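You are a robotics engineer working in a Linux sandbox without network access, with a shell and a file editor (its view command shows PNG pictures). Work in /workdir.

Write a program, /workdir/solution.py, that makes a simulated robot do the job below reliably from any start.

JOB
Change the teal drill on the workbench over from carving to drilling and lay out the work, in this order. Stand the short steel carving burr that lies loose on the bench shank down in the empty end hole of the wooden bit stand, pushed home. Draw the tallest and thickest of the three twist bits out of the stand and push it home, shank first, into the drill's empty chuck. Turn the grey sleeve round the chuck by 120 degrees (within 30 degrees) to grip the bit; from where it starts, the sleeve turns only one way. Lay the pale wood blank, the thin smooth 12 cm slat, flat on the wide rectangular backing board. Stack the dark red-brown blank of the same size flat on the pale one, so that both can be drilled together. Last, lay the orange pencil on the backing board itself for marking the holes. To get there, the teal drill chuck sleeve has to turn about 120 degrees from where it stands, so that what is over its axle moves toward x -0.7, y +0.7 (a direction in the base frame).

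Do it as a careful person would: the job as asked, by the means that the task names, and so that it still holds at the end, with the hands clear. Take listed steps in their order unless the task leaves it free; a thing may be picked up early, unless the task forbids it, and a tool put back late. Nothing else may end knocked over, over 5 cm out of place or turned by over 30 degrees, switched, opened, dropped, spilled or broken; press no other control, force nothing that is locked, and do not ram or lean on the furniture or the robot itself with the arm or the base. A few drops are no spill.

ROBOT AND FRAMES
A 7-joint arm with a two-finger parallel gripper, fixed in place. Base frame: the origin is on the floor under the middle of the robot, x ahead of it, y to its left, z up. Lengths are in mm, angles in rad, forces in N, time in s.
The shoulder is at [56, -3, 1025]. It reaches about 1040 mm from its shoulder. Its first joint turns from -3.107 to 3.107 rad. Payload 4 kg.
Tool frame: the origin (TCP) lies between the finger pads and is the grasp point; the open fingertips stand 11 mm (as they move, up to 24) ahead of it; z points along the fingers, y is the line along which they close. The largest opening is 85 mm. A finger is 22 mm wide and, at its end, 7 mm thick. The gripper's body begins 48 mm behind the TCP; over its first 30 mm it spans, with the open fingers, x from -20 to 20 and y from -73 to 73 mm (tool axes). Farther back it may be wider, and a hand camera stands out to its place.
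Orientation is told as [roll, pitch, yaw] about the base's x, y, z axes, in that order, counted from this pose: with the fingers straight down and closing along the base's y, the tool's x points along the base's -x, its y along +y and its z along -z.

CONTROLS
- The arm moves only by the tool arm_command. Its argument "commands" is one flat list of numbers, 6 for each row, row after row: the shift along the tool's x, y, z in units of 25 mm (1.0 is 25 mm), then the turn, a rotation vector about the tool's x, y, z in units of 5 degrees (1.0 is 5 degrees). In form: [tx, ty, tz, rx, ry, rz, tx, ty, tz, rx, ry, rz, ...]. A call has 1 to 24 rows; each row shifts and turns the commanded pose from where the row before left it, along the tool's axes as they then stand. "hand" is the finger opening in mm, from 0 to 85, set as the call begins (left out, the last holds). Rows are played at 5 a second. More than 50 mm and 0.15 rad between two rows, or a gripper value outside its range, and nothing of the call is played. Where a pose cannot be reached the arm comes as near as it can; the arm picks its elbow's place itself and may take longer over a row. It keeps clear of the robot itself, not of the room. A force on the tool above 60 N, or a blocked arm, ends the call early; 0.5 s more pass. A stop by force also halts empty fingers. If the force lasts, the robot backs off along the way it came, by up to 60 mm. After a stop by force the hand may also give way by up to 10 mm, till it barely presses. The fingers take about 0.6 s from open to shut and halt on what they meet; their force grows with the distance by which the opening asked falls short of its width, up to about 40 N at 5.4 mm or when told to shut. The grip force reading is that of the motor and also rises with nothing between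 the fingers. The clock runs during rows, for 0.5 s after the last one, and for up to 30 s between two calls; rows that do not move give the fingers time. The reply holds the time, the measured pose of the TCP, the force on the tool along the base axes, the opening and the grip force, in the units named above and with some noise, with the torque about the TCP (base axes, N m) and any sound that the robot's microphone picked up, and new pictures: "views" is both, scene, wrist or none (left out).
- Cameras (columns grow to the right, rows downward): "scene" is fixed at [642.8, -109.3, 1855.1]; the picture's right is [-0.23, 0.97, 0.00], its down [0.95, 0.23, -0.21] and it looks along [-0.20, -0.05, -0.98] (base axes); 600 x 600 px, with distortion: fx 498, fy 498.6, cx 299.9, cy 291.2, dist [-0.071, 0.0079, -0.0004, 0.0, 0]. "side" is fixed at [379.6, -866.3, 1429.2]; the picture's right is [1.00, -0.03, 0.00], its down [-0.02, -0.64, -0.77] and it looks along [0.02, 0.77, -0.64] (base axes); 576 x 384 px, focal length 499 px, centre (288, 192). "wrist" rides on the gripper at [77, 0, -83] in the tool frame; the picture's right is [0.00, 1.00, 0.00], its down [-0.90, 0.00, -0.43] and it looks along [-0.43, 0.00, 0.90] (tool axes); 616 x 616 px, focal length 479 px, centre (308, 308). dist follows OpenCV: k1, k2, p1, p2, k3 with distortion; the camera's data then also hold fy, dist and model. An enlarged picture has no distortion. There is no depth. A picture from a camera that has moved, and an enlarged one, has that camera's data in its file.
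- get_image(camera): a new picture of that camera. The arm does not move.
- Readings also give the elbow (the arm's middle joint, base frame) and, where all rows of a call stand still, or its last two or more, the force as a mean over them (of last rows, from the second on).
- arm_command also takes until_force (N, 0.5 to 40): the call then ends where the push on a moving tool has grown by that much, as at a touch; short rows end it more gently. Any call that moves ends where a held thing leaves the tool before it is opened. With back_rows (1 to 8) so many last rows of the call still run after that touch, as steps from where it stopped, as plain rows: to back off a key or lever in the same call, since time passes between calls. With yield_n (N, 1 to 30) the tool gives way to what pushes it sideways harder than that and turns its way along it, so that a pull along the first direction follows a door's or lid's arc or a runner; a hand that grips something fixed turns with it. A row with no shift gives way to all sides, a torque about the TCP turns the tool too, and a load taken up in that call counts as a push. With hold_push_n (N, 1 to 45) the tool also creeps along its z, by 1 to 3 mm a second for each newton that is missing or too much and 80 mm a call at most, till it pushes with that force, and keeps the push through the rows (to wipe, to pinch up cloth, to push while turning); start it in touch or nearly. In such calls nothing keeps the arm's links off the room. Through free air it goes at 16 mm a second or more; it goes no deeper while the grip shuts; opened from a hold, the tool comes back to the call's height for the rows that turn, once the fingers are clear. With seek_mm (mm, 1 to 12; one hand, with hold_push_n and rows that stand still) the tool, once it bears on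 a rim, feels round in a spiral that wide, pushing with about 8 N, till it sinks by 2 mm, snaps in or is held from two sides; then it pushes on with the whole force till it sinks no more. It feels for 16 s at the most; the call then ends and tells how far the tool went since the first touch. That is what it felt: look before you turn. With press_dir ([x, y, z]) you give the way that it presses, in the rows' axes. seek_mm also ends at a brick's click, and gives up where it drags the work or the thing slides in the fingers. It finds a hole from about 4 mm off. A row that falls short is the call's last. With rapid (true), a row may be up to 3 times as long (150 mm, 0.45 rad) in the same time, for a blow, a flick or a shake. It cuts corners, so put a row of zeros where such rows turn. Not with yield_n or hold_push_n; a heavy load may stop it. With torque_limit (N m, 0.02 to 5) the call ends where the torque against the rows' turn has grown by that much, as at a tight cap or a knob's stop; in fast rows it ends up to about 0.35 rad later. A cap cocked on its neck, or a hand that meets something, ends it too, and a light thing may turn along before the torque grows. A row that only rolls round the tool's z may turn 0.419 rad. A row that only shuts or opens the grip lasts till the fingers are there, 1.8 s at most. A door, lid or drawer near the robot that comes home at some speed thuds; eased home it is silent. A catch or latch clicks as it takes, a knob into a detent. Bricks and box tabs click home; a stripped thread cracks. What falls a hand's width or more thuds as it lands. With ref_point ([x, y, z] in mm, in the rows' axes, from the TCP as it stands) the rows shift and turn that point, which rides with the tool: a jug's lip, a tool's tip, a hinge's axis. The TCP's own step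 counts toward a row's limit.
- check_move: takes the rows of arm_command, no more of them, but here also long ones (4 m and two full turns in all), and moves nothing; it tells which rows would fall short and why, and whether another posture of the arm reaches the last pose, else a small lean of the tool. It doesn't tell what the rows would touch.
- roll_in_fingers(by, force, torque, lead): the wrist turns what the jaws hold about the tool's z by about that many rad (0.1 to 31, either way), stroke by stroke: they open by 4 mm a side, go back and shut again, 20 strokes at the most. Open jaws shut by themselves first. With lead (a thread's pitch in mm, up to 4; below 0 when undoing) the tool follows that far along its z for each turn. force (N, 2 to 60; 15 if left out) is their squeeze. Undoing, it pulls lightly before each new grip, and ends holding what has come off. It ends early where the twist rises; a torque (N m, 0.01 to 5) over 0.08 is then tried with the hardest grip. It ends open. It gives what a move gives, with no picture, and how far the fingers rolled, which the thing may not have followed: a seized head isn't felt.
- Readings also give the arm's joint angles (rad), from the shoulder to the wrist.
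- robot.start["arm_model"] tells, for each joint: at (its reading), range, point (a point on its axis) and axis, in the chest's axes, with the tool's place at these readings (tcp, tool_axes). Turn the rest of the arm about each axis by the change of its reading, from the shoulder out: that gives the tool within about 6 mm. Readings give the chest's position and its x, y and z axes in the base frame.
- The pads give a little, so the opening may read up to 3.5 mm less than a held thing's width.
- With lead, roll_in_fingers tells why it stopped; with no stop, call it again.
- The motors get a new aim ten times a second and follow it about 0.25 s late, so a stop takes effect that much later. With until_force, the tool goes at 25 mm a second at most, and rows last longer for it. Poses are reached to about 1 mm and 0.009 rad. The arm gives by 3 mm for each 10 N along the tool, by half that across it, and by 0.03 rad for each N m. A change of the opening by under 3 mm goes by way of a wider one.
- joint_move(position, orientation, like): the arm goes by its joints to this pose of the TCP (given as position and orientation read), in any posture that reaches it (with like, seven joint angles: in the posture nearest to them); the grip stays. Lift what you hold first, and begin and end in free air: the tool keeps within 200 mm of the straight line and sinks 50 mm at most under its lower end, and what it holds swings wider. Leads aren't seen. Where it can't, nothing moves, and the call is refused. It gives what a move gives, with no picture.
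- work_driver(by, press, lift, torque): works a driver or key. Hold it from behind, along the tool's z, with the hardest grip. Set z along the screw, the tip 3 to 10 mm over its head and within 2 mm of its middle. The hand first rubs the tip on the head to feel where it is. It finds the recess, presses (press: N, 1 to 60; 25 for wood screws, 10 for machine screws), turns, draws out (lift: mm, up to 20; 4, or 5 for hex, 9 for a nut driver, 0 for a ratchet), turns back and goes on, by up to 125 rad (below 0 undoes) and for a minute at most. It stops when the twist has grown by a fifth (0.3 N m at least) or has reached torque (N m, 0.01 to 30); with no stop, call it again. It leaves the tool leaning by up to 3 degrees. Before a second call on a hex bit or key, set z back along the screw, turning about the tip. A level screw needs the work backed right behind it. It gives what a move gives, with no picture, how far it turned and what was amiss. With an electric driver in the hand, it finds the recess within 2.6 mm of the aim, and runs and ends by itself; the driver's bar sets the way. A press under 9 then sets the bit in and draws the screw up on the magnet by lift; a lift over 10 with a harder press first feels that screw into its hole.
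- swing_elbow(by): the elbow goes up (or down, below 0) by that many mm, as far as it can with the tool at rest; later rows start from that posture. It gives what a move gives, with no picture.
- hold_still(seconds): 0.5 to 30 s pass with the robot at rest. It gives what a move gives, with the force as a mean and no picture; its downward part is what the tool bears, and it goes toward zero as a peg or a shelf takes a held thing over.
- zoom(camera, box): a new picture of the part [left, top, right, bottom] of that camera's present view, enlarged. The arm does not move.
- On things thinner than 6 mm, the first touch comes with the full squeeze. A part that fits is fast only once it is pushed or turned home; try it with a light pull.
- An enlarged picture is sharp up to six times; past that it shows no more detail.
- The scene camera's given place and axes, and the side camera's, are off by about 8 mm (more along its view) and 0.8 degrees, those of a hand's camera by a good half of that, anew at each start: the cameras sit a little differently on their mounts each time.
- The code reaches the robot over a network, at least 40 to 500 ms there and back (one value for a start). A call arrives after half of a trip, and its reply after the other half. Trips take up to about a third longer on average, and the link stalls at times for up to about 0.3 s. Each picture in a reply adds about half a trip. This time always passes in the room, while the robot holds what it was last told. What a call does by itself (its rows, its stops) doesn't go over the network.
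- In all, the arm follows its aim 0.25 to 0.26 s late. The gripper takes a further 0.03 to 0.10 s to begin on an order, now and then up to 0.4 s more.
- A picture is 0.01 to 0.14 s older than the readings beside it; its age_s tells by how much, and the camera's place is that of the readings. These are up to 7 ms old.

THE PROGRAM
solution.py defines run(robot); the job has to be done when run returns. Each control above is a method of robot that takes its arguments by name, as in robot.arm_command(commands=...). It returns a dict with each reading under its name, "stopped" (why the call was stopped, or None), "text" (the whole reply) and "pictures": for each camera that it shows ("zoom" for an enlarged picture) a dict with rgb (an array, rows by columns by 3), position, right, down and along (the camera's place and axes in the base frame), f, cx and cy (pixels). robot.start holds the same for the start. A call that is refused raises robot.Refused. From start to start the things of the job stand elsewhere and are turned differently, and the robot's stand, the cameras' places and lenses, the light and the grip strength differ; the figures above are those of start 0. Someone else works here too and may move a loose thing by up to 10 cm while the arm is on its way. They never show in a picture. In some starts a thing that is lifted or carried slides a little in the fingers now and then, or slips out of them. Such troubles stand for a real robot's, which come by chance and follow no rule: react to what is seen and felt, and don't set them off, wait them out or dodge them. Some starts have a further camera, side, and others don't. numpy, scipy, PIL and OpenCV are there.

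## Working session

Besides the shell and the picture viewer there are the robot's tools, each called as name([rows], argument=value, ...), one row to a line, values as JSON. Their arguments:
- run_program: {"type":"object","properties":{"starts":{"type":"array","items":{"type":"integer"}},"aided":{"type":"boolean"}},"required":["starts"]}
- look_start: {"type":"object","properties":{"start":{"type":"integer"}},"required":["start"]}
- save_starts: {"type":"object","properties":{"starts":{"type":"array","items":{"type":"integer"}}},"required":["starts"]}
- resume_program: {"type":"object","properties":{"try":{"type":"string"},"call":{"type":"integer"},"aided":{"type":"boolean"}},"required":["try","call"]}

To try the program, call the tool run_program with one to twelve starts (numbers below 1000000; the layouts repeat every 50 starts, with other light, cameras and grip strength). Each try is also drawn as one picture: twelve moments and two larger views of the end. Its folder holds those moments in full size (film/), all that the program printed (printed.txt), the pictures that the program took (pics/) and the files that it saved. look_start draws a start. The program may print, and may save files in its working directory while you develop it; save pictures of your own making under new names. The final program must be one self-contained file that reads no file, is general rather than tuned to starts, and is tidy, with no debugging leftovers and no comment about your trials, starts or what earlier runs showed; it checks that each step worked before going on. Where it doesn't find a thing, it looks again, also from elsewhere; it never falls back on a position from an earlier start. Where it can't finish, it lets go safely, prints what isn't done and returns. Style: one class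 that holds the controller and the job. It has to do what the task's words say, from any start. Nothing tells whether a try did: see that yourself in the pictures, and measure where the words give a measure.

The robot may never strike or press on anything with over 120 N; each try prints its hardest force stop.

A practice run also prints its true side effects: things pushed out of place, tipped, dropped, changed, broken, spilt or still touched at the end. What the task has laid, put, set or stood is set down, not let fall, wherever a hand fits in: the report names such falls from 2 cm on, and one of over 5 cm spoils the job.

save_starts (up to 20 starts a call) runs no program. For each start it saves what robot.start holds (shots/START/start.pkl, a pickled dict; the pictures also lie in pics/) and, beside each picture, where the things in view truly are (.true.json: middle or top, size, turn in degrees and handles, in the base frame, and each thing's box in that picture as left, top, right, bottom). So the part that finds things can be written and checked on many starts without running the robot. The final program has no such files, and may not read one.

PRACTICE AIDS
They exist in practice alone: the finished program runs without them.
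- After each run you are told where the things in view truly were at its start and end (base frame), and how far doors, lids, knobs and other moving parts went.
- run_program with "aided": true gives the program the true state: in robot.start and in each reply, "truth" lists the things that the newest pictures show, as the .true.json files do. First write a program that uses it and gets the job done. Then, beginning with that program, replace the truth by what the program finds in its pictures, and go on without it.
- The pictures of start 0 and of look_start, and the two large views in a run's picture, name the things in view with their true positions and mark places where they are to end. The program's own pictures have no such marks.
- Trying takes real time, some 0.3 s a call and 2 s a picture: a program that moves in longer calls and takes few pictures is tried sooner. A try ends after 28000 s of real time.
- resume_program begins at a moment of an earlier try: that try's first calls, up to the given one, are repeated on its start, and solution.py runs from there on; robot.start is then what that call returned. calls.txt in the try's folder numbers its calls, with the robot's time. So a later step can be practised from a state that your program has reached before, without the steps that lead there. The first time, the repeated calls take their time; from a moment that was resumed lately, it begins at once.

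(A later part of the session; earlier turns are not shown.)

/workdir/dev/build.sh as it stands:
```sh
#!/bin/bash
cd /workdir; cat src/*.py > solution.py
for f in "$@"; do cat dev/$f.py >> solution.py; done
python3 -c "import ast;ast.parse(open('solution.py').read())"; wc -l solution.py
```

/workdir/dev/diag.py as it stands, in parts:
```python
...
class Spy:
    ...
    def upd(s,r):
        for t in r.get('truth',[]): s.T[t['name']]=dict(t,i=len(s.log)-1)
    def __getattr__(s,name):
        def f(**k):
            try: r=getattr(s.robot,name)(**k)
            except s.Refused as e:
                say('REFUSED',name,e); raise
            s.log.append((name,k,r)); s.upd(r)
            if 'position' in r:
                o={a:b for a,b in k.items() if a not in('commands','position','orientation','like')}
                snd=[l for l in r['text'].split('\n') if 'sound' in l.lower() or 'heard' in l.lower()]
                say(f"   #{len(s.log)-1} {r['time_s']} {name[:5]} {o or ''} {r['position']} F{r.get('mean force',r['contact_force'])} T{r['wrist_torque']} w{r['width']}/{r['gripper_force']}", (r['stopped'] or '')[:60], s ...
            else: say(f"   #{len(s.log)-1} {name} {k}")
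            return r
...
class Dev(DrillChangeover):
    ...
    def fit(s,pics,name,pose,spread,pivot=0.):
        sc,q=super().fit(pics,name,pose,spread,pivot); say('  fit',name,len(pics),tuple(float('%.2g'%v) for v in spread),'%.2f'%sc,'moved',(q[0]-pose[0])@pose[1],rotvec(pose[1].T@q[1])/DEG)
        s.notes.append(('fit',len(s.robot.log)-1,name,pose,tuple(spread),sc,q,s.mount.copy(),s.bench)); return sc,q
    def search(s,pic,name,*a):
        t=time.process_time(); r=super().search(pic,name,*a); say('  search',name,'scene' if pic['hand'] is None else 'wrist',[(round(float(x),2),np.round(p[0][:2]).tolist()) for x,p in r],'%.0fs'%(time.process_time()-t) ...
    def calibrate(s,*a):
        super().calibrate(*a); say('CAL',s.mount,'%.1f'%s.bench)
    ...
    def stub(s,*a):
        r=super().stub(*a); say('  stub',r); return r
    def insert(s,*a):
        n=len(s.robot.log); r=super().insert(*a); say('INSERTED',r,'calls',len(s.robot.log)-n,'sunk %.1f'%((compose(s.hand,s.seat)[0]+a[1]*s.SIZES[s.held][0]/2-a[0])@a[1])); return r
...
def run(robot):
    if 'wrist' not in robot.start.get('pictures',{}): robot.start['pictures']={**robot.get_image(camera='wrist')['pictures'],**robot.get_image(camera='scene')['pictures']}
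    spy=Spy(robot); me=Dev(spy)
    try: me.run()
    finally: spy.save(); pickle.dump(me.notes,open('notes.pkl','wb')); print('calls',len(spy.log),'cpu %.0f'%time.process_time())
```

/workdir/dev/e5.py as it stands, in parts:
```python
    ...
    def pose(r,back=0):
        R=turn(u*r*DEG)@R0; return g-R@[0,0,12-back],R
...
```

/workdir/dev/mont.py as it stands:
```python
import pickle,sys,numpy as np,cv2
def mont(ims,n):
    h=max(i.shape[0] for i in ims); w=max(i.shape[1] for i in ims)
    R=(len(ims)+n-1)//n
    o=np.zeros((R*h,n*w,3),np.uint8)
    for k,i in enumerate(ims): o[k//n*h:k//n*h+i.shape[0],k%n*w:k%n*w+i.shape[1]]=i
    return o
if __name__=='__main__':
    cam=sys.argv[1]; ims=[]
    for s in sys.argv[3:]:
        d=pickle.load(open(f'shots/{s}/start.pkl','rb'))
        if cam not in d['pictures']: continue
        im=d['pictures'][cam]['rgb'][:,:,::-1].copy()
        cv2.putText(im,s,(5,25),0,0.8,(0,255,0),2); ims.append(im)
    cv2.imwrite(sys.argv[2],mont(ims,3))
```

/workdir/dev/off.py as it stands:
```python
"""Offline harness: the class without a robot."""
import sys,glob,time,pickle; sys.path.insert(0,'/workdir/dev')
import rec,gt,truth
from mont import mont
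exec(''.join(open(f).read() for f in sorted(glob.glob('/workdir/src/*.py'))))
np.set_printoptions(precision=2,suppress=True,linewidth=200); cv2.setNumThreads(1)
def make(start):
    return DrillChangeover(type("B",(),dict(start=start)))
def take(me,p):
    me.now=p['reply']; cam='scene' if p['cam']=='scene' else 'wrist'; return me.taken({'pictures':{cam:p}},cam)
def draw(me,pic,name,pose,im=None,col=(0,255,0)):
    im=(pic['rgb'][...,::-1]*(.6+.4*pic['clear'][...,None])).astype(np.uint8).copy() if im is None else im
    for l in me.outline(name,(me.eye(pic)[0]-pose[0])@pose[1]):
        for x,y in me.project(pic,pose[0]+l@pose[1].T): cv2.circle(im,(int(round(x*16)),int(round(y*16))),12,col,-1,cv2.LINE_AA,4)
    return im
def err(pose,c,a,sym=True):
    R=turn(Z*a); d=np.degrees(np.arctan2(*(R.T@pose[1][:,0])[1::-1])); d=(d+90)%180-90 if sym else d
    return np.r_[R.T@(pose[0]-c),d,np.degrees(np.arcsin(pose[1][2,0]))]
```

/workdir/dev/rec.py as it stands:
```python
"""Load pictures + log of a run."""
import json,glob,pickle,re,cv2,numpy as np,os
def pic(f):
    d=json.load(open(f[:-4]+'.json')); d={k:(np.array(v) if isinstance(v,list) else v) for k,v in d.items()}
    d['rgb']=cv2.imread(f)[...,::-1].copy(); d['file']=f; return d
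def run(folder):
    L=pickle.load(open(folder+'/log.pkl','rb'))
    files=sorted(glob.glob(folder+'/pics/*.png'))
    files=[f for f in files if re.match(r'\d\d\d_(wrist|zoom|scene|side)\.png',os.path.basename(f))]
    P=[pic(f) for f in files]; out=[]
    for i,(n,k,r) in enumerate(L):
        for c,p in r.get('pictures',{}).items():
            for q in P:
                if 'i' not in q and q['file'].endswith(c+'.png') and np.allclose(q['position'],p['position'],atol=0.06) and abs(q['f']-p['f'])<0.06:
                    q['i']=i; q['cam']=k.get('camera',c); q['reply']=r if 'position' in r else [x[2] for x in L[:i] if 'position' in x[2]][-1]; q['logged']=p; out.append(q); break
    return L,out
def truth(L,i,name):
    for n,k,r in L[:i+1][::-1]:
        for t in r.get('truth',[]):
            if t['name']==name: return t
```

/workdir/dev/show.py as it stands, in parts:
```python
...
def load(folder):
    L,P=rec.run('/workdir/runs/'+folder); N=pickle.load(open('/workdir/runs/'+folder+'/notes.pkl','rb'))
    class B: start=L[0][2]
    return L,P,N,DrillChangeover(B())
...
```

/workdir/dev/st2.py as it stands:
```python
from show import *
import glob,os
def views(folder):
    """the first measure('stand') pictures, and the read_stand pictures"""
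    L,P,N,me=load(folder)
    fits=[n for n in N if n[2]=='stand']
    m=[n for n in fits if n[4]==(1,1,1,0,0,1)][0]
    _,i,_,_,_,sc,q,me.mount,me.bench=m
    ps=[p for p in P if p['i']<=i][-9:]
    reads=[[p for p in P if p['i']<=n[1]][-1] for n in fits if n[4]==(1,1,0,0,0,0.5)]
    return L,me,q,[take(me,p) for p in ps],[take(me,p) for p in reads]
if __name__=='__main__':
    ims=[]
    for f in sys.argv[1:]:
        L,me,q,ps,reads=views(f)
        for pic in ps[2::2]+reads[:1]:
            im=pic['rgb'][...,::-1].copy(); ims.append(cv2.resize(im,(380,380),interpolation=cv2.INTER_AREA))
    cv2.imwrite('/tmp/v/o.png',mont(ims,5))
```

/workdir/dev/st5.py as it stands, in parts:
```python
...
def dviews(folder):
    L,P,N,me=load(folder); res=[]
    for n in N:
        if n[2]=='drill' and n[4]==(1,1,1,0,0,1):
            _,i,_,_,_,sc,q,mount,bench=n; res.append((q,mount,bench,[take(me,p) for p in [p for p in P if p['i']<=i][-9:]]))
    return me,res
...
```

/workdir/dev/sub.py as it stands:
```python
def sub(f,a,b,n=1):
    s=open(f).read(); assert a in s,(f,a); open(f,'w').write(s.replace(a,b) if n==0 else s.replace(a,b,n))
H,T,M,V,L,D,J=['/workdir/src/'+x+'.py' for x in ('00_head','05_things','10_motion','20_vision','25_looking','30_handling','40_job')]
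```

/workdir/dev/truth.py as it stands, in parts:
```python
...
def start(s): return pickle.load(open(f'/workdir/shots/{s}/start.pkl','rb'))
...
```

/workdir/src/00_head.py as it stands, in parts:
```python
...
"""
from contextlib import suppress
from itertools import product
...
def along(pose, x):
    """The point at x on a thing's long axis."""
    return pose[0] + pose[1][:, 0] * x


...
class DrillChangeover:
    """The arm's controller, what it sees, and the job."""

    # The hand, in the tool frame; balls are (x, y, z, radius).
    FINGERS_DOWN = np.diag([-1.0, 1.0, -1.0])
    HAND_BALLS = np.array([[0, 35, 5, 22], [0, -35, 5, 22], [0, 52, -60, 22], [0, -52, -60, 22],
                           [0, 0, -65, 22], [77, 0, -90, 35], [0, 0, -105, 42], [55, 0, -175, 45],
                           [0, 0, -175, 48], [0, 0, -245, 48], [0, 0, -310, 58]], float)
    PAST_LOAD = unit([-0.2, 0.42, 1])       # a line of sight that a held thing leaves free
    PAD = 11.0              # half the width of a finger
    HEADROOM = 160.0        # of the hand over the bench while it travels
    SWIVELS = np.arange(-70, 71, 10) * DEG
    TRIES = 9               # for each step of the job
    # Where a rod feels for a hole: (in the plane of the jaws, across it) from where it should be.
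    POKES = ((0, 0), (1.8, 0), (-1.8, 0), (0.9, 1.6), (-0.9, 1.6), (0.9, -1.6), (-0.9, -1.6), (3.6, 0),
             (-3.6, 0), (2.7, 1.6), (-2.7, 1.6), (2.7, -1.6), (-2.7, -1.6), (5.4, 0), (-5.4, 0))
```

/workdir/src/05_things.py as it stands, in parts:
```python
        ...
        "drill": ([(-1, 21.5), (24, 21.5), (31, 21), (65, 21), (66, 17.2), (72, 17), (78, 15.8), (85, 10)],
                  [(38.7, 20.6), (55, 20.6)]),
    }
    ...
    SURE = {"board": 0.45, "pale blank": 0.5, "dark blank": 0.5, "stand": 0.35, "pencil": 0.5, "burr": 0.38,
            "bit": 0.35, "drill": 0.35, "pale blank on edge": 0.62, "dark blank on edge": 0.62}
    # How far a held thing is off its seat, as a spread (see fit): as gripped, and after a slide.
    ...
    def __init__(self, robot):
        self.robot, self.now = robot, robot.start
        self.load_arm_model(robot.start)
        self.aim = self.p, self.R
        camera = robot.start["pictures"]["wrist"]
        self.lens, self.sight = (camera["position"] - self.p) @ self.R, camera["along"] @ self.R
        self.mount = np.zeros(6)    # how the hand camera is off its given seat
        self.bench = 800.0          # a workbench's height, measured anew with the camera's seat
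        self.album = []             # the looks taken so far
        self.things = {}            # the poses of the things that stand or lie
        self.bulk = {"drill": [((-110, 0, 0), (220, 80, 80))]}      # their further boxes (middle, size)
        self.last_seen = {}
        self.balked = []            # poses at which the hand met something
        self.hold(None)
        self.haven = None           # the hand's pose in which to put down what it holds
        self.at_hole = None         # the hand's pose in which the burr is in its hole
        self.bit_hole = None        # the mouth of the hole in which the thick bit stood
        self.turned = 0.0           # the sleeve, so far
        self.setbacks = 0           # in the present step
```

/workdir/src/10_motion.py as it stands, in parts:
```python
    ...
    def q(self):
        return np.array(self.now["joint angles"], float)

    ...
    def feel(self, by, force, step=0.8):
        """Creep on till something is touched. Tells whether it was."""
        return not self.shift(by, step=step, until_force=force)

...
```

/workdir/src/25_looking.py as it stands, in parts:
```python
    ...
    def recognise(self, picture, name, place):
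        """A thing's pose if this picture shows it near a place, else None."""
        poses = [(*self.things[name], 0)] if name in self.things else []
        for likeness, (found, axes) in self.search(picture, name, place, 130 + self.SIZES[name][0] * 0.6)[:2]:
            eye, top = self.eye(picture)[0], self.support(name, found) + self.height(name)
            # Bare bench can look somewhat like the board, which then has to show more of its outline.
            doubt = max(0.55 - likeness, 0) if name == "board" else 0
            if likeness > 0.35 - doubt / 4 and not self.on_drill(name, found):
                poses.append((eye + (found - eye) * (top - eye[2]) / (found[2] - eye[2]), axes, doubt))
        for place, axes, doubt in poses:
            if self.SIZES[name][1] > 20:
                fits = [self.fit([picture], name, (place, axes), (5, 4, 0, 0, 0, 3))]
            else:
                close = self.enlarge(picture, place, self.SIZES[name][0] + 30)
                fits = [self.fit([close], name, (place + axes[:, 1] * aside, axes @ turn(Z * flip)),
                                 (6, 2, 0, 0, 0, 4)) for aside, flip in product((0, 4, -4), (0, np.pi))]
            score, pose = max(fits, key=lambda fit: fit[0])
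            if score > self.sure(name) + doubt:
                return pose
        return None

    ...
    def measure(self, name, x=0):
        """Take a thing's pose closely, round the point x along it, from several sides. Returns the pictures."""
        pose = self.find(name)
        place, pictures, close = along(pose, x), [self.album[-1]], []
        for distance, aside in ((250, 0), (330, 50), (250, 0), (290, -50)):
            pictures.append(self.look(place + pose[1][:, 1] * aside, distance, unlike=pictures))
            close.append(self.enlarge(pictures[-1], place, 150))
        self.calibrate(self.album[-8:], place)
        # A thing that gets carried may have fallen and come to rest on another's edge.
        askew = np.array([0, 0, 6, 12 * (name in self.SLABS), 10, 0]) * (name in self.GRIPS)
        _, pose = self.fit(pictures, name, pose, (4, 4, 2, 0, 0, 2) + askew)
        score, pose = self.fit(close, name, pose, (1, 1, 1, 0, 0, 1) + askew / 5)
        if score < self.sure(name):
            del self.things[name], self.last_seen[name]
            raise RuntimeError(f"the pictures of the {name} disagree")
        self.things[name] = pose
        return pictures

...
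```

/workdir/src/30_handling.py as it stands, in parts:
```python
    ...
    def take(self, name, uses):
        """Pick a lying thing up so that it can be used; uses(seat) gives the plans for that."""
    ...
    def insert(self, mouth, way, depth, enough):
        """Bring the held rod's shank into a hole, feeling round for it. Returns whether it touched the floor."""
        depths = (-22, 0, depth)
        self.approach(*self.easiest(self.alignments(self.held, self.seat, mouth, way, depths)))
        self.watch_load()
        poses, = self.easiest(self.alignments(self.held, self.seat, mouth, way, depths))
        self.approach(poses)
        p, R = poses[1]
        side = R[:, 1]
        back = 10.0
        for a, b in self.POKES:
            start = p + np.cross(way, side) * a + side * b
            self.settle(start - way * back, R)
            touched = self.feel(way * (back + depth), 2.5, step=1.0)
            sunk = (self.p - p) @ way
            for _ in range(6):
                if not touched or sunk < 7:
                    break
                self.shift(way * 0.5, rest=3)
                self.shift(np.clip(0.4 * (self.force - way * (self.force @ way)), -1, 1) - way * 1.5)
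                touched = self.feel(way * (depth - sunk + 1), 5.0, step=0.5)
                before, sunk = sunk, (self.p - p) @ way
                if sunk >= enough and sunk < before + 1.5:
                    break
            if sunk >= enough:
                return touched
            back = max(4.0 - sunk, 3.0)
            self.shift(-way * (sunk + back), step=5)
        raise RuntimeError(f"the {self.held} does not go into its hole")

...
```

```bash
cd /workdir/runs; dmesg 2>/dev/null | grep -iE 'oom|killed' | tail -5; grep -E 'drill' 026_start71/diag.txt | grep -E 'fit|search|FOUND|MEAS' | head -14 | cut -c1-200; echo; grep -h 'FOUND drill' */diag.txt | awk -F'[][]' '{print $4}' | awk '{printf "%.0f ", $1}'; echo; grep -h 'MEASURED drill' */diag.txt | awk -F'[][]' '{print $2}' | awk '{printf "%.1f ", $1}'; echo;  grep -h 'fit drill 1' */diag.txt | awk '{print $10, $12,$13}' | tr -d '[' | awk '{printf "%s/%s ", $1,$2}' | cut -c1-2500; cat ../dev/st7.py | head -40
```

```text
  search drill scene [(0.84, [392.0, -552.0]), (0.78, [873.0, -622.0]), (0.55, [309.0, -620.0]), (0.49, [858.0, 242.0])] 4s
  search drill wrist [(0.56, [380.0, -554.0]), (0.36, [303.0, -609.0]), (0.36, [310.0, -691.0]), (0.29, [449.0, -492.0])] 0s
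  fit drill 1 (5.0, 4.0, 0.0, 0.0, 0.0, 3.0) 0.47 moved [-0.3  4.3  0. ] [0.  0.  1.7]
FOUND drill [ 376.7 -550.7  835. ] [-21.3  -1.3   0. ] (#8)
  search drill wrist [(0.8, [396.0, -540.0]), (0.58, [308.0, -602.0]), (0.4, [464.0, -477.0]), (0.29, [360.0, -581.0])] 1s
  fit drill 1 (5.0, 4.0, 0.0, 0.0, 0.0, 3.0) 0.50 moved [6.5 1.2 0. ] [0.  0.  0.1]
FOUND drill [ 380.4 -545.2  835. ] [-14.9   0.1   0. ] (#102)
  fit drill 5 (4.0, 4.0, 2.0, 0.0, 0.0, 2.0) 0.51 moved [-0.1 -0.   1.3] [0. 0. 0.]
  fit drill 4 (1.0, 1.0, 1.0, 0.0, 0.0, 1.0) 0.49 moved [-0.   0.1  0.4] [ 0.  0. -0.]
MEASURED drill [-14.9   0.1   1.6] (#126)
  search drill wrist [(0.65, [388.0, -538.0]), (0.45, [309.0, -600.0]), (0.38, [313.0, -694.0]), (0.3, [450.0, -479.0])] 1s
  fit drill 1 (5.0, 4.0, 0.0, 0.0, 0.0, 3.0) 0.52 moved [-1.7  0.9  0. ] [0.  0.  0.5]
FOUND drill [ 378.4 -545.8  836.6] [-15.2   0.    1.6] (#536)
  fit drill 5 (4.0, 4.0, 2.0, 0.0, 0.0, 2.0) 0.51 moved [-0.   0.1 -0.2] [ 0.   0.  -0.2]

-10 0 1 -1 1 -1 -3 -1 -0 0 -0 -4 -0 1 3 -1 0 5 -0 1 8 1 0 -3 -1 -1 6 1 -0 5 -0 -0 -2 -0 -1 3 1 1 -3 0 1 1 -0 -8 0 0 -2 -0 -0 3 -0 1 -0 -0 1 3 1 0 0 1 1 -2 -0 0 -1 -0 -1 0 -3 -0 0 0 0 0 0 0 1 1 3 -0 -0 -0 -0 -0 0 -0 -5 5 0 8 3 -22 -1 1 -4 -0 1 -0 -0 -5 0 0 8 0 0 -21 -15 -15 -15 -0 -1 0 -0 0 0 1 4 1 0 0 1 -0 3 -0 1 -2 1 -0 -3 0 0 1 0 -0 3 1 1 
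0.2 0.3 -0.3 -0.3 -0.3 0.1 0.5 -0.2 0.4 -0.4 -0.3 0.0 0.5 0.9 0.2 -0.2 -0.3 -0.1 0.3 -0.1 0.2 -0.3 0.1 0.3 0.4 0.3 0.5 0.3 0.3 -0.4 -0.2 0.1 0.1 -0.1 -0.0 -0.2 0.6 -0.2 0.0 0.8 0.7 0.4 0.0 0.1 0.2 0.3 -0.4 -0.4 -0.5 0.4 0.3 0.3 0.9 0.6 0.4 0.4 0.2 0.1 0.2 0.2 -0.2 -0.1 -0.6 -0.4 0.5 0.4 -14.9 -15.3 -15.0 -0.3 -0.2 -0.3 0.2 -0.2 -0.1 0.3 0.4 -0.0 0.7 0.0 0.1 -0.0 0.1 -0.2 -0.2 0.1 0.2 
0.54/0.1 0.57/10. 0.60/1.1 0.60/1.5 0.59/1.9 0.59/-0.4 0.60/4.6 0.58/2. 0.64/0.4 0.59/0.2 0.63/-0.3 0.56/5. 0.59/3.3 0.58/0.9 0.66/1.7 0.60/-3.8 0.62/0.5 0.66/2.3 0.62/-5. 0.63/0.7 0.62/-0.9 0.62/-6.2 0.63/-0.8 0.60/2. 0.57/1.9 0.57/-0.8 0.64/-0.8 0.59/-5. 0.63/-0.4 0.68/-0.2 0.58/-5.6 0.61/-0.2 0.66/4.6 0.62/2.3 0.63/-0.3 0.70/-0.9 0.65/-1.4 0.70/0.7 0.61/1.8 0.56/3.1 0.59/0.9 0.55/0.7 0.60/-1.6 0.63/1.3 0.60/9. 0.63/0.7 0.63/1.4 0.62/1.7 0.62/-0.2 0.67/1.6 0.63/-3.1 0.65/0.8 0.60/1.4 0.63/-0.1 0.63/0.9 0.65/-0.5 0.64/-2.3 0.64/0.8 0.56/0.9 0.49/1.2 0.53/0.1 0.66/0.7 0.67/1.7 0.69/-0.3 0.68/-0.8 0.71/-0.2 0.71/-0.9 0.70/-0.2 0.62/1.9 0.62/-6.7 0.59/0.5 0.63/0.6 0.61/0.8 0.62/-0.1 0.55/-0.2 0.55/0.3 0.61/1. 0.57/0.3 0.62/-0. 0.63/7.3 0.59/0.2 0.58/-0.5 0.58/-0.6 0.58/-0.3 0.59/0. 0.57/-0.5 0.61/8.1 0.66/2.5 0.62/-0.4 0.57/2.7 0.64/0.4 0.53/1.6 0.61/1.8 0.62/1.7 0.51/1.6 0.63/0.6 0.68/2.3 0.64/-0.8 0.64/-0. 0.64/4.1 0.60/5.7 0.62/0.7 0.69/-2.1 0.56/-7.8 0.64/-0.2 0.47/-0.3 0.50/6.5 0.52/-1.7 0.52/-2.7 0.55/-4.9 0.56/-0.6 0.58/0.3 0.61/-1.4 0.64/2.3 0.62/0.2 0.66/0.9 0.71/0.7 0.64/-2.1 0.64/0.1 0.60/2.8 0.58/1.1 0.58/-0.2 0.66/2.7 0.61/-3. 0.67/0.6 0.61/1. 0.60/3. 0.58/-0.2 0.68/-1.2 0.64/2.7 0.64/0.1 0.63/3.2 0.64/-0.5 0.66/-0.2 0.67/-2.5 0.59/-2. 0.67/0.6 
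from st5 import *
for f in sorted(glob.glob('/workdir/runs/01[34]_*')):
    f=os.path.basename(f); L,me,q,ps,reads=views(f)
    line=f.ljust(12)+' '.join('%3.0f'%me.stub(ps[:1]+ps[1::2],along(q,x),Z,9) for x in me.HOLES)
    me,res=dviews(f); line+='  chuck'
    for q,me.mount,me.bench,ps in res[-2:]: line+=' %3.0f'%me.stub(ps[:1]+ps[1::2],along(q,90),q[1][:,0],5)
    print(line,flush=True)
```

```bash
cd /workdir/dev; cat st5.py | head -60; grep -n "def views" -A22 st*.py | head -50; cat show.py
```

```text
from st2 import *
def prof(me,pics,foot,way,sg=.35,sb=1.0,span=10):
    lengths=np.arange(0,90,0.5); axes=frame(way,X+Y+Z)
    ways=unit(np.array([[a*DEG,b*DEG,1] for a in np.linspace(-span,span,11) for b in np.linspace(-span,span,11)])@axes.T)
    lines=foot+lengths[:,None]*ways[:,None]; out=[]
    for pic in pics:
        s=pic['f']/np.linalg.norm(foot-me.eye(pic)[0]); t=blur(pic['tone'],sg*s); fine=t-blur(t,1.5*s)
        e=np.sqrt(blur((fine**2)@np.float32([1,4,4]),sb*s))
        v=me.sample(pic,e,lines); vis=me.sample(pic,pic['clear'],lines)>.99
        out.append(np.where(vis,v,np.inf))
    return lengths,np.array(out)
def dviews(folder):
    L,P,N,me=load(folder); res=[]
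    for n in N:
        if n[2]=='drill' and n[4]==(1,1,1,0,0,1):
            _,i,_,_,_,sc,q,mount,bench=n; res.append((q,mount,bench,[take(me,p) for p in [p for p in P if p['i']<=i][-9:]]))
    return me,res
if __name__=='__main__':
    for f in sorted(glob.glob('/workdir/runs/01[34]_*')):
        f=os.path.basename(f); L,me,q,ps,reads=views(f)
        line=f.ljust(12)
        for pics,ths in ((ps[2::2],(.04,.055,.07)),(ps[:1]+ps[1::2],(.04,.055))):
            pr=[prof(me,pics,along(q,x),Z) for x in me.HOLES]
            for th in ths:
                res=[le[np.cumsum(np.clip(c.min(0)/th-1,-1,1),axis=1).max(0).argmax()] for le,c in pr]
                line+=' | '+' '.join('%3.0f'%r for r in res)
        me,res=dviews(f); line+='  chuck'
        for q,me.mount,me.bench,ps in res:
            le,c=prof(me,ps[:1]+ps[1::2],along(q,90),q[1][:,0])
            line+=' |'+' '.join('%3.0f'%le[np.cumsum(np.clip(c.min(0)/th-1,-1,1),axis=1).max(0).argmax()] for th in(.04,.055))
        print(line,flush=True)
st2.py:3:def views(folder):
st2.py-4-    """the first measure('stand') pictures, and the read_stand pictures"""
st2.py-5-    L,P,N,me=load(folder)
st2.py-6-    fits=[n for n in N if n[2]=='stand']
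st2.py-7-    m=[n for n in fits if n[4]==(1,1,1,0,0,1)][0]
st2.py-8-    _,i,_,_,_,sc,q,me.mount,me.bench=m
st2.py-9-    ps=[p for p in P if p['i']<=i][-9:]
st2.py-10-    reads=[[p for p in P if p['i']<=n[1]][-1] for n in fits if n[4]==(1,1,0,0,0,0.5)]
st2.py-11-    return L,me,q,[take(me,p) for p in ps],[take(me,p) for p in reads]
st2.py-12-if __name__=='__main__':
st2.py-13-    ims=[]
st2.py-14-    for f in sys.argv[1:]:
st2.py-15-        L,me,q,ps,reads=views(f)
st2.py-16-        for pic in ps[2::2]+reads[:1]:
st2.py-17-            im=pic['rgb'][...,::-1].copy(); ims.append(cv2.resize(im,(380,380),interpolation=cv2.INTER_AREA))
st2.py-18-    cv2.imwrite('/tmp/v/o.png',mont(ims,5))
"""show.py run name index...: overlay logged fits"""
from off import *
def load(folder):
    L,P=rec.run('/workdir/runs/'+folder); N=pickle.load(open('/workdir/runs/'+folder+'/notes.pkl','rb'))
    class B: start=L[0][2]
    return L,P,N,DrillChangeover(B())
def pic_at(me,P,i):
    p=[q for q in P if q['i']<=i][-1]; return take(me,p)
if __name__=='__main__':
    ims=[]
    for arg in sys.argv[1:]:
        folder,name,idx=arg.split(':'); L,P,N,me=load(folder); F=[n for n in N if n[2]==name]
        for k in eval('[%s]'%idx):
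            _,i,_,pose,spread,sc,q,me.mount,me.bench=F[k]; pic=pic_at(me,P,i)
            im=draw(me,pic,name,pose,col=(0,0,255)); im=draw(me,pic,name,q,im); im=cv2.resize(im,(600,600)); cv2.putText(im,'%s #%d %.2f'%(folder,i,sc),(5,20),0,.6,(0,255,255),2); ims.append(im)
    cv2.imwrite('/tmp/v/o.png',mont(ims,min(3,len(ims))))
```

```bash
mkdir -p /tmp/v; cd /workdir/dev; cat off.py | head -40; cat > dr1.py <<'EOF'
from st5 import *
if __name__=='__main__':
    ims=[]
    for f in sys.argv[1:]:
        me,res=dviews(f); q,me.mount,me.bench,ps=res[0]
        for pic in ps[2::2][:3]:
            im=draw(me,pic,'drill',q,col=(0,0,255)); ims.append(cv2.resize(im,(500,500)))
    cv2.imwrite('/tmp/v/o.png',mont(ims,3))
EOF
OMP_NUM_THREADS=1 python3 dr1.py 026_start71 026_start73
```

```text
"""Offline harness: the class without a robot."""
import sys,glob,time,pickle; sys.path.insert(0,'/workdir/dev')
import rec,gt,truth
from mont import mont
exec(''.join(open(f).read() for f in sorted(glob.glob('/workdir/src/*.py'))))
np.set_printoptions(precision=2,suppress=True,linewidth=200); cv2.setNumThreads(1)
def make(start):
    return DrillChangeover(type("B",(),dict(start=start)))
def take(me,p):
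    me.now=p['reply']; cam='scene' if p['cam']=='scene' else 'wrist'; return me.taken({'pictures':{cam:p}},cam)
def draw(me,pic,name,pose,im=None,col=(0,255,0)):
    im=(pic['rgb'][...,::-1]*(.6+.4*pic['clear'][...,None])).astype(np.uint8).copy() if im is None else im
    for l in me.outline(name,(me.eye(pic)[0]-pose[0])@pose[1]):
        for x,y in me.project(pic,pose[0]+l@pose[1].T): cv2.circle(im,(int(round(x*16)),int(round(y*16))),12,col,-1,cv2.LINE_AA,4)
    return im
def err(pose,c,a,sym=True):
    R=turn(Z*a); d=np.degrees(np.arctan2(*(R.T@pose[1][:,0])[1::-1])); d=(d+90)%180-90 if sym else d
    return np.r_[R.T@(pose[0]-c),d,np.degrees(np.arcsin(pose[1][2,0]))]
```

View /tmp/v/o.png

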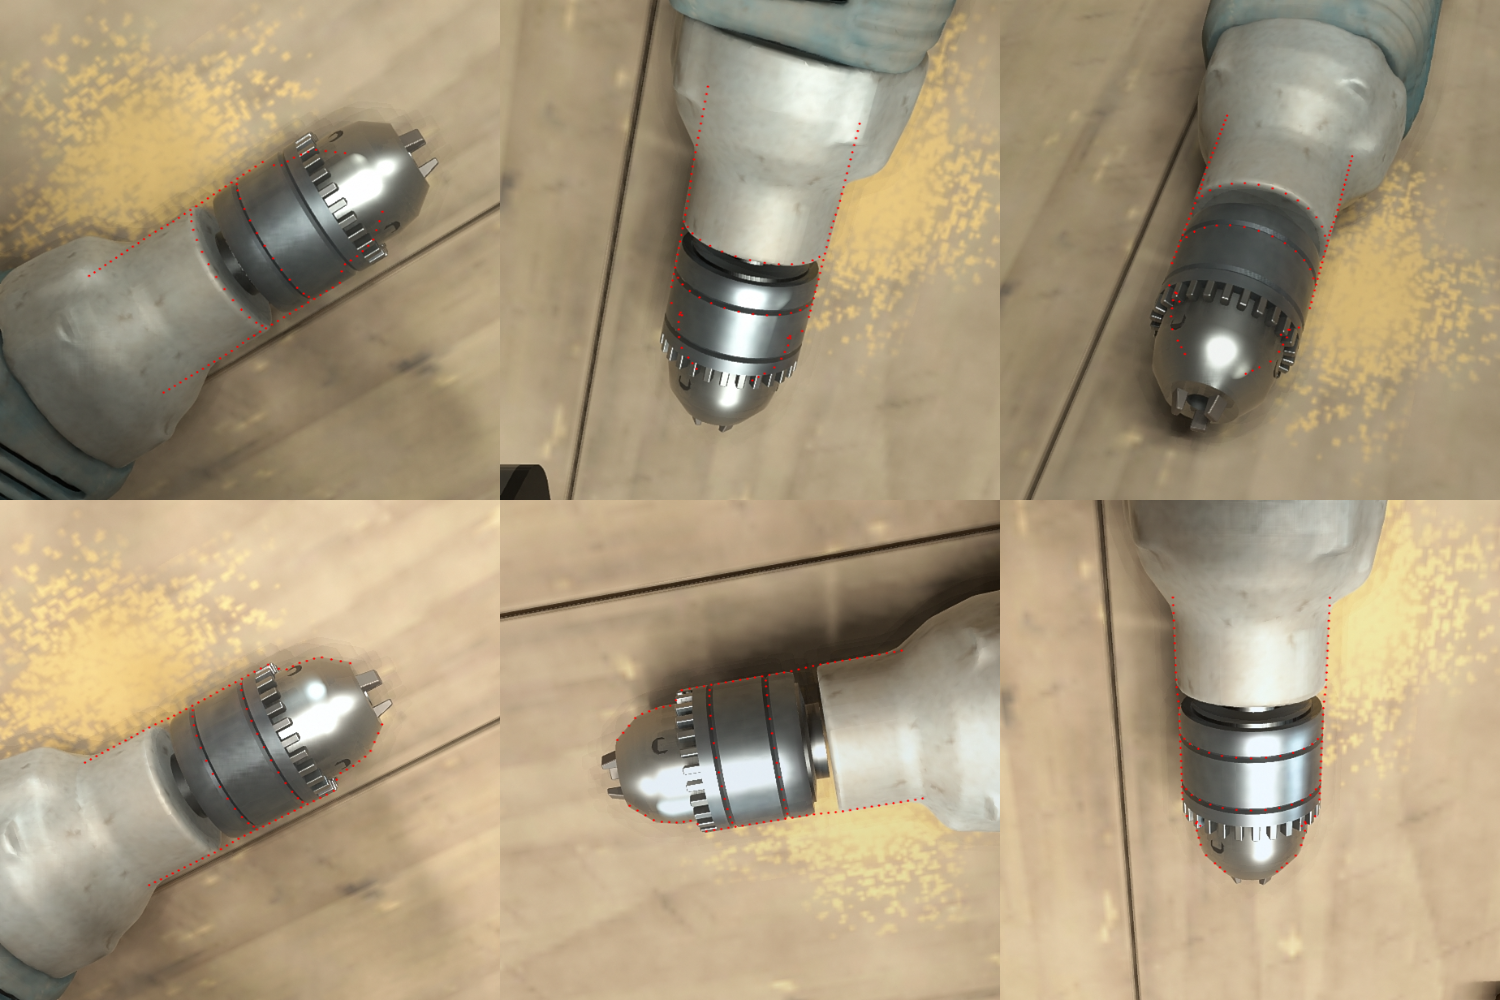

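```bash
cd /workdir/dev; cat > dr2.py <<'EOF'
from st5 import *
def true_shift(f,q):
    L=load(f)[0]; t=[t for e in L[:130] for t in e[2].get('truth',[]) if t['name']=='teal drill chuck sleeve'][0]
    return (np.array(t['centre'])-along(q,43))@q[1][:,0]
rings=[(38.7,20.6),(55,20.6)]
for f in sorted(glob.glob('/workdir/runs/014_*')+glob.glob('/workdir/runs/026_*'))[int(sys.argv[1])::2]:
    f=os.path.basename(f)
    if not os.path.exists('/workdir/runs/%s/notes.pkl'%f): continue
    me,res=dviews(f); q,me.mount,me.bench,ps=res[0]; q=(along(q,true_shift(f,q)),q[1]); line=f.ljust(12)
    for rg in (rings,[(23.7,21.3)]+rings):
        me.ROUNDS['drill']=(me.ROUNDS['drill'][0],rg); line+=' |'
        for dx in (-30,-15,0,15,30):
            sc,p=me.fit(ps[:1]+ps[1::2],'drill',(along(q,dx),q[1]),(4,4,2,0,0,2)); line+=' %5.1f:%.2f'%((p[0]-q[0])@q[1][:,0],sc)
    print(line,flush=True)
EOF
export OMP_NUM_THREADS=1; time (python3 dr2.py 0 > /tmp/a0 & python3 dr2.py 1 > /tmp/a1; wait); cat /tmp/a0 /tmp/a1
```

```text
014_start1   | -31.2:0.29 -15.1:0.51   0.6:0.56  16.8:0.29  17.0:0.29 | -15.3:0.38 -15.1:0.38   0.1:0.60  15.9:0.32  31.7:0.16
014_start20  | -31.0:0.30 -14.9:0.54   0.8:0.61  17.1:0.33  17.2:0.33 | -31.0:0.23 -14.9:0.40   0.3:0.65  16.2:0.36  31.8:0.18
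014_start27  | -31.6:0.31 -15.5:0.52  -0.4:0.57  16.5:0.28  16.6:0.28 | -31.6:0.24 -15.5:0.38  -0.4:0.61  15.6:0.31  31.5:0.15
014_start36  | -31.3:0.30 -15.3:0.53  -0.1:0.61  15.9:0.30  16.7:0.30 | -31.4:0.23 -15.3:0.40  -0.1:0.64  15.8:0.35  31.8:0.16
014_start57  | -15.4:0.52 -15.4:0.52  -0.4:0.60  16.1:0.32  16.9:0.32 | -24.0:0.24 -15.4:0.38  -0.3:0.63  15.7:0.37  31.7:0.18
026_start50  | -15.4:0.51 -15.3:0.51  -0.1:0.62  16.2:0.34  16.7:0.34 | -24.0:0.22 -15.4:0.39  -0.2:0.64  15.8:0.39  31.6:0.21
026_start69  | -31.4:0.31 -15.2:0.53   0.4:0.56  16.6:0.29  16.7:0.30 | -31.4:0.24 -15.3:0.40  -0.2:0.60  15.4:0.32  31.3:0.16
026_start73  | -31.5:0.30 -15.4:0.53  -0.2:0.59  16.7:0.32  16.7:0.32 | -15.5:0.40 -15.4:0.40  -0.3:0.63  15.8:0.34  31.4:0.17
026_start75  | -15.2:0.50 -15.1:0.50   0.8:0.56  17.0:0.30  17.1:0.30 | -23.8:0.22 -15.1:0.36  -0.0:0.59  15.6:0.34  31.3:0.18
026_start82  | -15.3:0.52 -15.3:0.52   0.5:0.61  16.2:0.32  16.8:0.32 | -15.3:0.40 -15.3:0.40  -0.1:0.64  15.9:0.37  31.6:0.19
014_start2   | -15.4:0.51 -15.4:0.51   0.3:0.59  15.6:0.30  16.5:0.30 | -24.0:0.22 -15.4:0.37  -0.3:0.61  15.6:0.35  30.8:0.18
014_start22  | -31.0:0.29 -14.9:0.50   0.9:0.56  17.2:0.29  17.4:0.29 | -31.1:0.23 -14.9:0.37   0.2:0.59  16.3:0.31  31.2:0.16
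014_start31  | -31.2:0.28 -15.1:0.52   0.2:0.60  16.3:0.31  16.9:0.30 | -15.2:0.38 -15.1:0.38   0.1:0.63  16.0:0.35  31.4:0.17
014_start37  | -15.4:0.49 -15.4:0.49   0.3:0.60  16.6:0.33  16.9:0.33 | -24.0:0.20 -15.4:0.35  -0.2:0.61  15.7:0.37  31.2:0.20
014_start80  | -30.9:0.29 -14.8:0.49   0.9:0.50  17.3:0.26  17.5:0.26 | -31.0:0.22 -14.8:0.36   0.4:0.55  15.6:0.27  32.3:0.14
026_start53  | -31.8:0.31 -15.7:0.52  -0.5:0.56  16.5:0.29  34.5:0.18 | -31.9:0.25 -15.7:0.40  -0.5:0.60  15.4:0.31  31.4:0.15
026_start71  | -31.1:0.31 -14.9:0.51   0.1:0.56  16.2:0.28  17.2:0.28 | -31.1:0.25 -14.9:0.38   0.2:0.59  16.1:0.31  31.1:0.15
026_start74  | -23.6:0.29 -14.9:0.53   1.0:0.62  17.2:0.32  17.3:0.32 | -23.6:0.24 -14.9:0.40   0.2:0.64  16.3:0.36  31.8:0.18
026_start76  | -31.3:0.30 -15.1:0.52   0.0:0.60  16.3:0.31  16.9:0.31 | -15.2:0.39 -15.2:0.39  -0.1:0.63  16.0:0.35  31.3:0.18
026_start83  | -15.3:0.52 -15.2:0.52   0.5:0.58  16.7:0.30  16.9:0.30 | -24.0:0.23 -15.2:0.39   0.1:0.61  15.9:0.33  31.8:0.17
real	1m49.036s
user	3m31.803s
sys	0m1.986s
```

```bash
cd /workdir/runs/026_start71; grep -E '#12(0[2-9]|1[0-9]|2[0-2]) ' diag.txt | cut -c1-175; echo; grep -E '#(17[4-9]|18[0-9]|19[0-9]) ' diag.txt | cut -c1-150; cd ../026_start73; n=$(grep -n '^INSERTED' diag.txt | tail -1 | cut -d: -f1); sed -n "$((n-12)),${n}p" diag.txt | cut -c1-170
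```

```text
   #1202 2069.8 arm_c {'until_force': 5.0} [473.4, -444.3, 859.7] F[0.8, 0.1, -0.6] T[0.07, -0.05, 0.02] w6.0/25.8 stopped in row 14: the force on the tool changed by as much 
   #1203 2071.5 arm_c  [491.4, -426.5, 859.7] F[-1.2, 0.1, -1.2] T[-0.01, 0.0, 0.01] w6.0/25.0  
   #1204 2072.5 arm_c  [491.7, -426.9, 865.3] F[0.7, -0.7, -0.3] T[-0.03, -0.01, 0.01] w6.0/25.2  
   #1205 2073.4 arm_c  [491.9, -426.9, 861.9] F[1.0, 0.7, 0.9] T[-0.07, 0.03, -0.05] w6.0/25.0  
   #1206 2074.4 arm_c  [492.4, -426.2, 860.8] F[-0.1, 0.4, 1.7] T[-0.04, 0.05, -0.01] w6.0/25.3  
   #1207 2079.8 arm_c {'until_force': 2.5} [474.8, -445.0, 861.3] F[0.6, -0.2, -1.6] T[0.07, -0.04, -0.02] w6.0/25.6  
   #1208 2081.3 arm_c {'until_force': 2.5} [474.8, -445.6, 861.6] F[1.3, 0.7, -0.4] T[0.05, -0.02, -0.03] w6.0/25.7 stopped in row 5: the force on the tool changed by as much 
   #1209 2082.6 arm_c  [474.9, -445.8, 861.6] F[0.5, 2.35, 0.02] T[0.05, -0.01, -0.08] w6.0/25.5  
   #1210 2083.4 arm_c  [474.8, -445.2, 861.5] F[0.3, 1.0, 0.1] T[-0.02, -0.01, 0.0] w6.0/25.0  
   #1211 2086.7 arm_c {'until_force': 5.0} [473.7, -445.0, 861.8] F[0.5, 0.1, -0.5] T[0.01, -0.03, 0.02] w6.0/24.9 stopped in row 14: the force on the tool changed by as much 
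   #1212 2088.0 arm_c  [474.0, -445.1, 861.6] F[1.11, 2.01, 0.05] T[0.05, -0.04, -0.02] w6.0/25.7  
   #1213 2088.8 arm_c  [474.0, -445.1, 861.5] F[1.2, 1.2, -1.3] T[0.02, 0.01, -0.02] w6.0/25.4  
   #1214 2094.1 arm_c {'until_force': 5.0} [467.9, -451.9, 861.2] F[2.5, 1.9, -0.3] T[0.08, -0.08, 0.0] w6.0/24.9  
   #1215 2098.2 arm_c {'until_force': 5.0} [461.9, -457.6, 862.5] F[3.3, 4.0, 0.9] T[0.07, -0.01, -0.05] w6.0/25.6  
   #1216 2100.4 arm_c  [500.1, -417.8, 861.5] F[0.0, -0.2, -0.7] T[-0.01, 0.02, 0.0] w6.0/25.4  
   #1217 2102.1 arm_c {'until_force': 7.0} [511.0, -410.4, 883.8] F[-0.4, -0.2, 0.0] T[-0.02, 0.01, -0.01] w6.0/25.0  
   #1218 2104.3 arm_c {'until_force': 3.0} [511.2, -410.5, 847.6] F[0.0, -0.5, 1.3] T[0.02, -0.02, -0.01] w6.0/25.3  
   #1219 2107.8 arm_c {'until_force': 3.0} [511.0, -410.8, 835.9] F[0.2, -0.9, 0.1] T[0.01, -0.01, 0.0] w6.0/25.4  
   #1220 2109.4 arm_c {'hand': 18.0} [511.0, -410.8, 835.9] F[0.11, -0.04, -0.17] T[-0.01, 0.0, 0.02] w17.9/0.0  
   #1221 2111.7 arm_c  [510.5, -411.2, 994.6] F[0.0, -0.2, -0.2] T[0.05, 0.02, 0.0] w17.9/0.1  
   #1222 2113.1 joint  [400.5, -526.1, 1025.8] F[-0.6, 0.2, -0.4] T[0.03, 0.0, -0.01] w17.9/0.2  

   #174 292.7 arm_c {'until_force': 7.0} [528.7, -395.2, 846.6] F[0.6, 0.1, 0.9] T[0.01, -0.03, 0.02] w6.0/25.0  
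   #175 293.6 arm_c  [520.3, -404.2, 847.3] F[0.2, -0.1, -0.7] T[0.04, -0.01, 0.0] w6.0/24.8  
   #176 294.6 arm_c  [520.5, -403.1, 845.9] F[-0.7, 0.4, -0.2] T[0.0, -0.01, -0.01] w6.0/25.3  
   #177 295.5 arm_c  [520.5, -403.3, 847.1] F[0.6, -0.2, -0.6] T[0.02, -0.01, 0.05] w6.0/25.0  
   #178 300.9 arm_c {'until_force': 2.5} [503.1, -420.6, 846.5] F[0.1, 0.4, 0.7] T[0.02, -0.04, -0.01] w6.0/25.1  
   #179 303.4 arm_c {'until_force': 2.5} [498.8, -424.6, 846.0] F[0.7, -0.5, -0.1] T[0.02, -0.02, 0.03] w6.0/24.9 stopped in row 10: the force on the 
   #180 304.7 arm_c  [498.8, -424.6, 845.9] F[0.35, 0.03, -0.33] T[0.01, 0.0, 0.01] w6.0/25.2  
   #181 305.4 arm_c  [498.8, -424.6, 845.9] F[0.0, 0.3, -0.2] T[-0.01, -0.03, -0.04] w6.0/25.0  
   #182 308.5 arm_c {'until_force': 5.0} [498.9, -424.8, 845.6] F[1.3, 0.7, -0.1] T[0.07, 0.0, -0.01] w6.0/25.4 stopped in row 13: the force on the to
   #183 309.9 arm_c  [498.9, -424.9, 845.6] F[0.16, 0.28, -0.16] T[0.0, 0.01, 0.0] w6.0/25.2  
   #184 310.6 arm_c  [498.9, -423.6, 845.3] F[-0.3, 0.1, -0.5] T[0.03, -0.03, 0.02] w6.0/25.0  
   #185 313.0 arm_c {'until_force': 5.0} [498.5, -424.8, 845.7] F[0.3, 0.7, -0.5] T[0.03, -0.03, -0.03] w6.0/24.9 stopped in row 9: the force on the t
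   #186 314.4 arm_c  [498.5, -424.8, 845.5] F[0.18, 0.43, -0.08] T[0.0, -0.01, 0.0] w6.0/25.0  
   #187 315.1 arm_c  [498.9, -423.7, 845.2] F[0.2, -0.1, 0.4] T[-0.03, -0.03, -0.02] w6.0/25.5  
   #188 318.2 arm_c {'until_force': 5.0} [498.8, -424.8, 845.9] F[0.1, 1.4, -0.8] T[0.04, -0.02, -0.02] w6.0/24.6 stopped in row 13: the force on the 
   #189 319.6 arm_c  [498.8, -424.8, 845.8] F[0.02, 0.58, -0.06] T[0.01, -0.01, -0.02] w6.0/25.2  
   #190 320.3 arm_c  [498.9, -423.5, 845.5] F[-0.6, -0.1, -0.5] T[0.01, -0.02, 0.01] w6.0/25.5  
   #191 322.8 arm_c {'until_force': 5.0} [498.6, -424.7, 845.9] F[0.5, 1.3, -0.1] T[0.02, -0.01, 0.02] w6.0/25.2 stopped in row 10: the force on the t
   #192 324.1 arm_c  [498.6, -424.6, 845.7] F[0.28, 0.31, 0.23] T[0.01, 0.02, 0.0] w6.0/25.2  
   #193 324.9 arm_c  [498.6, -424.7, 845.7] F[-0.7, 0.3, 0.2] T[0.03, 0.0, -0.01] w6.0/25.6  
   #194 327.3 arm_c {'until_force': 5.0} [498.4, -424.5, 845.3] F[-0.3, 1.3, 0.8] T[0.01, 0.02, -0.04] w6.0/24.9 stopped in row 9: the force on the to
   #195 328.6 arm_c  [498.7, -424.8, 845.3] F[1.03, 1.88, -0.18] T[0.01, -0.02, -0.04] w6.0/25.0  
   #196 329.4 arm_c  [498.5, -424.2, 845.4] F[0.4, -0.2, -0.7] T[-0.03, -0.01, -0.01] w6.0/24.9  
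   #197 332.6 arm_c {'until_force': 5.0} [498.3, -424.4, 845.4] F[0.9, -0.1, -0.2] T[-0.01, -0.05, -0.05] w6.0/25.2 stopped in row 13: the force on th
   #198 334.2 arm_c  [515.3, -407.3, 845.4] F[-0.4, -0.5, -0.4] T[-0.01, 0.02, -0.01] w6.0/25.0  
   #199 335.1 arm_c  [514.8, -408.9, 844.6] F[-0.4, 0.1, 0.3] T[-0.02, 0.03, -0.04] w6.0/24.7  
   #187 zoom {'camera': 'wrist', 'box': [166, 60, 454, 348]}
  fit shank 1 (0.7, 0.5, 0.5, 0.0, 4.0, 0.5) 0.79 moved [-1.3 -0.5 -0.2] [-0.  -0.7  0.1]
  fit shank 1 (6.0, 0.5, 4.0, 0.0, 7.0, 0.5) 0.79 moved [-2.1 -0.5 -1.4] [-0.  -0.3  0.1]
LOAD bit was [-0.3  0.1  0.3] (#187) NOW [-1.6 -0.4  0.2] (#187)
   #188 391.3 arm_c {'until_force': 7.0} [159.9, -554.2, 845.8] F[-0.5, 0.2, -0.5] T[-0.01, -0.01, 0.03] w6.1/21.0  
   #189 392.6 arm_c  [149.0, -552.5, 845.4] F[-0.7, -0.7, 0.3] T[0.02, -0.02, -0.02] w6.1/21.2  
   #190 394.0 arm_c  [146.3, -553.4, 846.5] F[-0.4, 0.1, 0.5] T[0.0, 0.01, -0.02] w6.1/21.4  
   #191 399.8 arm_c {'until_force': 2.5} [121.0, -554.4, 845.4] F[-0.2, 0.2, -0.6] T[0.02, -0.03, -0.01] w6.1/21.4  
   #192 405.3 arm_c {'until_force': 2.5} [100.6, -554.5, 844.7] F[0.7, -0.5, 0.4] T[0.02, 0.01, -0.04] w6.1/21.0 stopped in row 23: the force on the tool changed by as mu
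   #193 407.1 arm_c  [100.6, -554.5, 844.8] F[-0.19, 0.49, 0.13] T[-0.01, -0.01, -0.03] w6.1/21.7  
   #194 409.0 arm_c  [101.6, -554.3, 843.9] F[0.0, -0.3, 1.2] T[-0.01, 0.14, -0.02] w6.1/21.4  
   #195 412.1 arm_c {'until_force': 5.0} [100.7, -554.2, 843.6] F[1.2, -0.5, 1.5] T[-0.01, -0.01, -0.03] w6.1/22.1 stopped in row 11: the force on the tool changed by as 
INSERTED True calls 15 sunk 35.6
```

```bash
cd /workdir/dev; cat > /tmp/p.py <<'EOF'
from sub import *
sub(T,'[(38.7, 20.6), (55, 20.6)]','[(23.7, 21.3), (38.7, 20.6), (55, 20.6)]')
sub(T,'"drill": 0.35,','"drill": 0.42,')
sub(H,'from contextlib import suppress','from collections import deque\nfrom contextlib import suppress')
sub(T,'self.album = []             # the looks taken so far','self.album = deque([], 8)   # the latest looks')
sub(L,'self.calibrate(self.album[-8:], place)','self.calibrate(self.album, place)')
sub(L,'''                fits = [self.fit([picture], name, (place, axes), (5, 4, 0, 0, 0, 3))]
''','''                fits = [self.fit([picture], name, (place + axes[:, 0] * ahead, axes), (5, 4, 0, 0, 0, 3))
                        for ahead in self.SHIFTS]
''')
sub(L,'''        _, pose = self.fit(pictures, name, pose, (4, 4, 2, 0, 0, 2) + askew)
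''','''        _, pose = max((self.fit(pictures, name, (along(pose, ahead), pose[1]), (4, 4, 2, 0, 0, 2) + askew)
                       for ahead in self.SHIFTS), key=lambda fit: fit[0])
''')
sub(H,'''    TRIES = 9 ''','''    SHIFTS = (0, 14, -14)   # fits begin at these places along a thing, as its rings and holes repeat
    TRIES = 9 ''')
sub(D,'touched = self.feel(way * (depth - sunk + 1), 5.0, step=0.5)','touched = self.feel(way * (depth - sunk + 1), 4.0, step=0.5)')
sub('/workdir/dev/diag.py',"'cpu %.0f'%time.process_time())","'cpu %.0f'%time.process_time(),'MB',__import__('resource').getrusage(0).ru_maxrss//1024)")
sub('/workdir/dev/diag.py',"s.log.append((name,k,r)); s.upd(r)","s.log.append((name,k,dict(r,pictures={c:{a:b for a,b in p.items() if a!='rgb'} for c,p in r.get('pictures',{}).items()}))); s.upd(r)")
EOF
python3 -c "import sys;sys.path.insert(0,'.');exec(open('/tmp/p.py').read())"; ./build.sh diag
cat > /tmp/mem.py <<'EOF'
import sys; sys.path.insert(0,'/workdir/dev')
from st5 import *
import tracemalloc,resource
print('base',resource.getrusage(0).ru_maxrss//1024)
me,res=dviews('026_start71'); q,me.mount,me.bench,ps=res[0]
L,P,N,_=load('026_start71'); sc=[p for p in P if p['cam']=='scene']
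tracemalloc.start()
def t(n,f):
    tracemalloc.reset_peak(); b=tracemalloc.get_traced_memory()[0]; t0=time.process_time(); r=f(); print(n,(tracemalloc.get_traced_memory()[1]-b)>>20,'MB %.1fs'%(time.process_time()-t0)); return r
v=ps[:1]+ps[1::2]
t('cal',lambda:me.calibrate(v+v[:3],q[0]))
t('fit',lambda:me.fit(v,'drill',q,(4,4,2,0,0,2)))
t('fitz',lambda:me.fit(ps[2::2],'drill',q,(1,1,1,0,0,1)))
t('stub',lambda:me.stub(v,along(q,90),q[1][:,0],5))
print([p['rgb'].shape for p in ps])
s=take(me,sc[0])
for n in('pencil','board','drill'): t('search '+n,lambda:me.search(s,n,np.array([400,-200,800.]),660))
EOF
OMP_NUM_THREADS=1 python3 /tmp/mem.py
```

```text
1305 solution.py
base 95
cal 67 MB 2.6s
fit 69 MB 0.8s
fitz 56 MB 0.7s
stub 29 MB 0.1s
[(616, 616, 3), (616, 616, 3), (616, 616, 3), (616, 616, 3), (616, 616, 3), (616, 616, 3), (616, 616, 3), (616, 616, 3), (616, 616, 3)]
search pencil 91 MB 3.7s
search board 24 MB 1.3s
search drill 49 MB 4.1s
```

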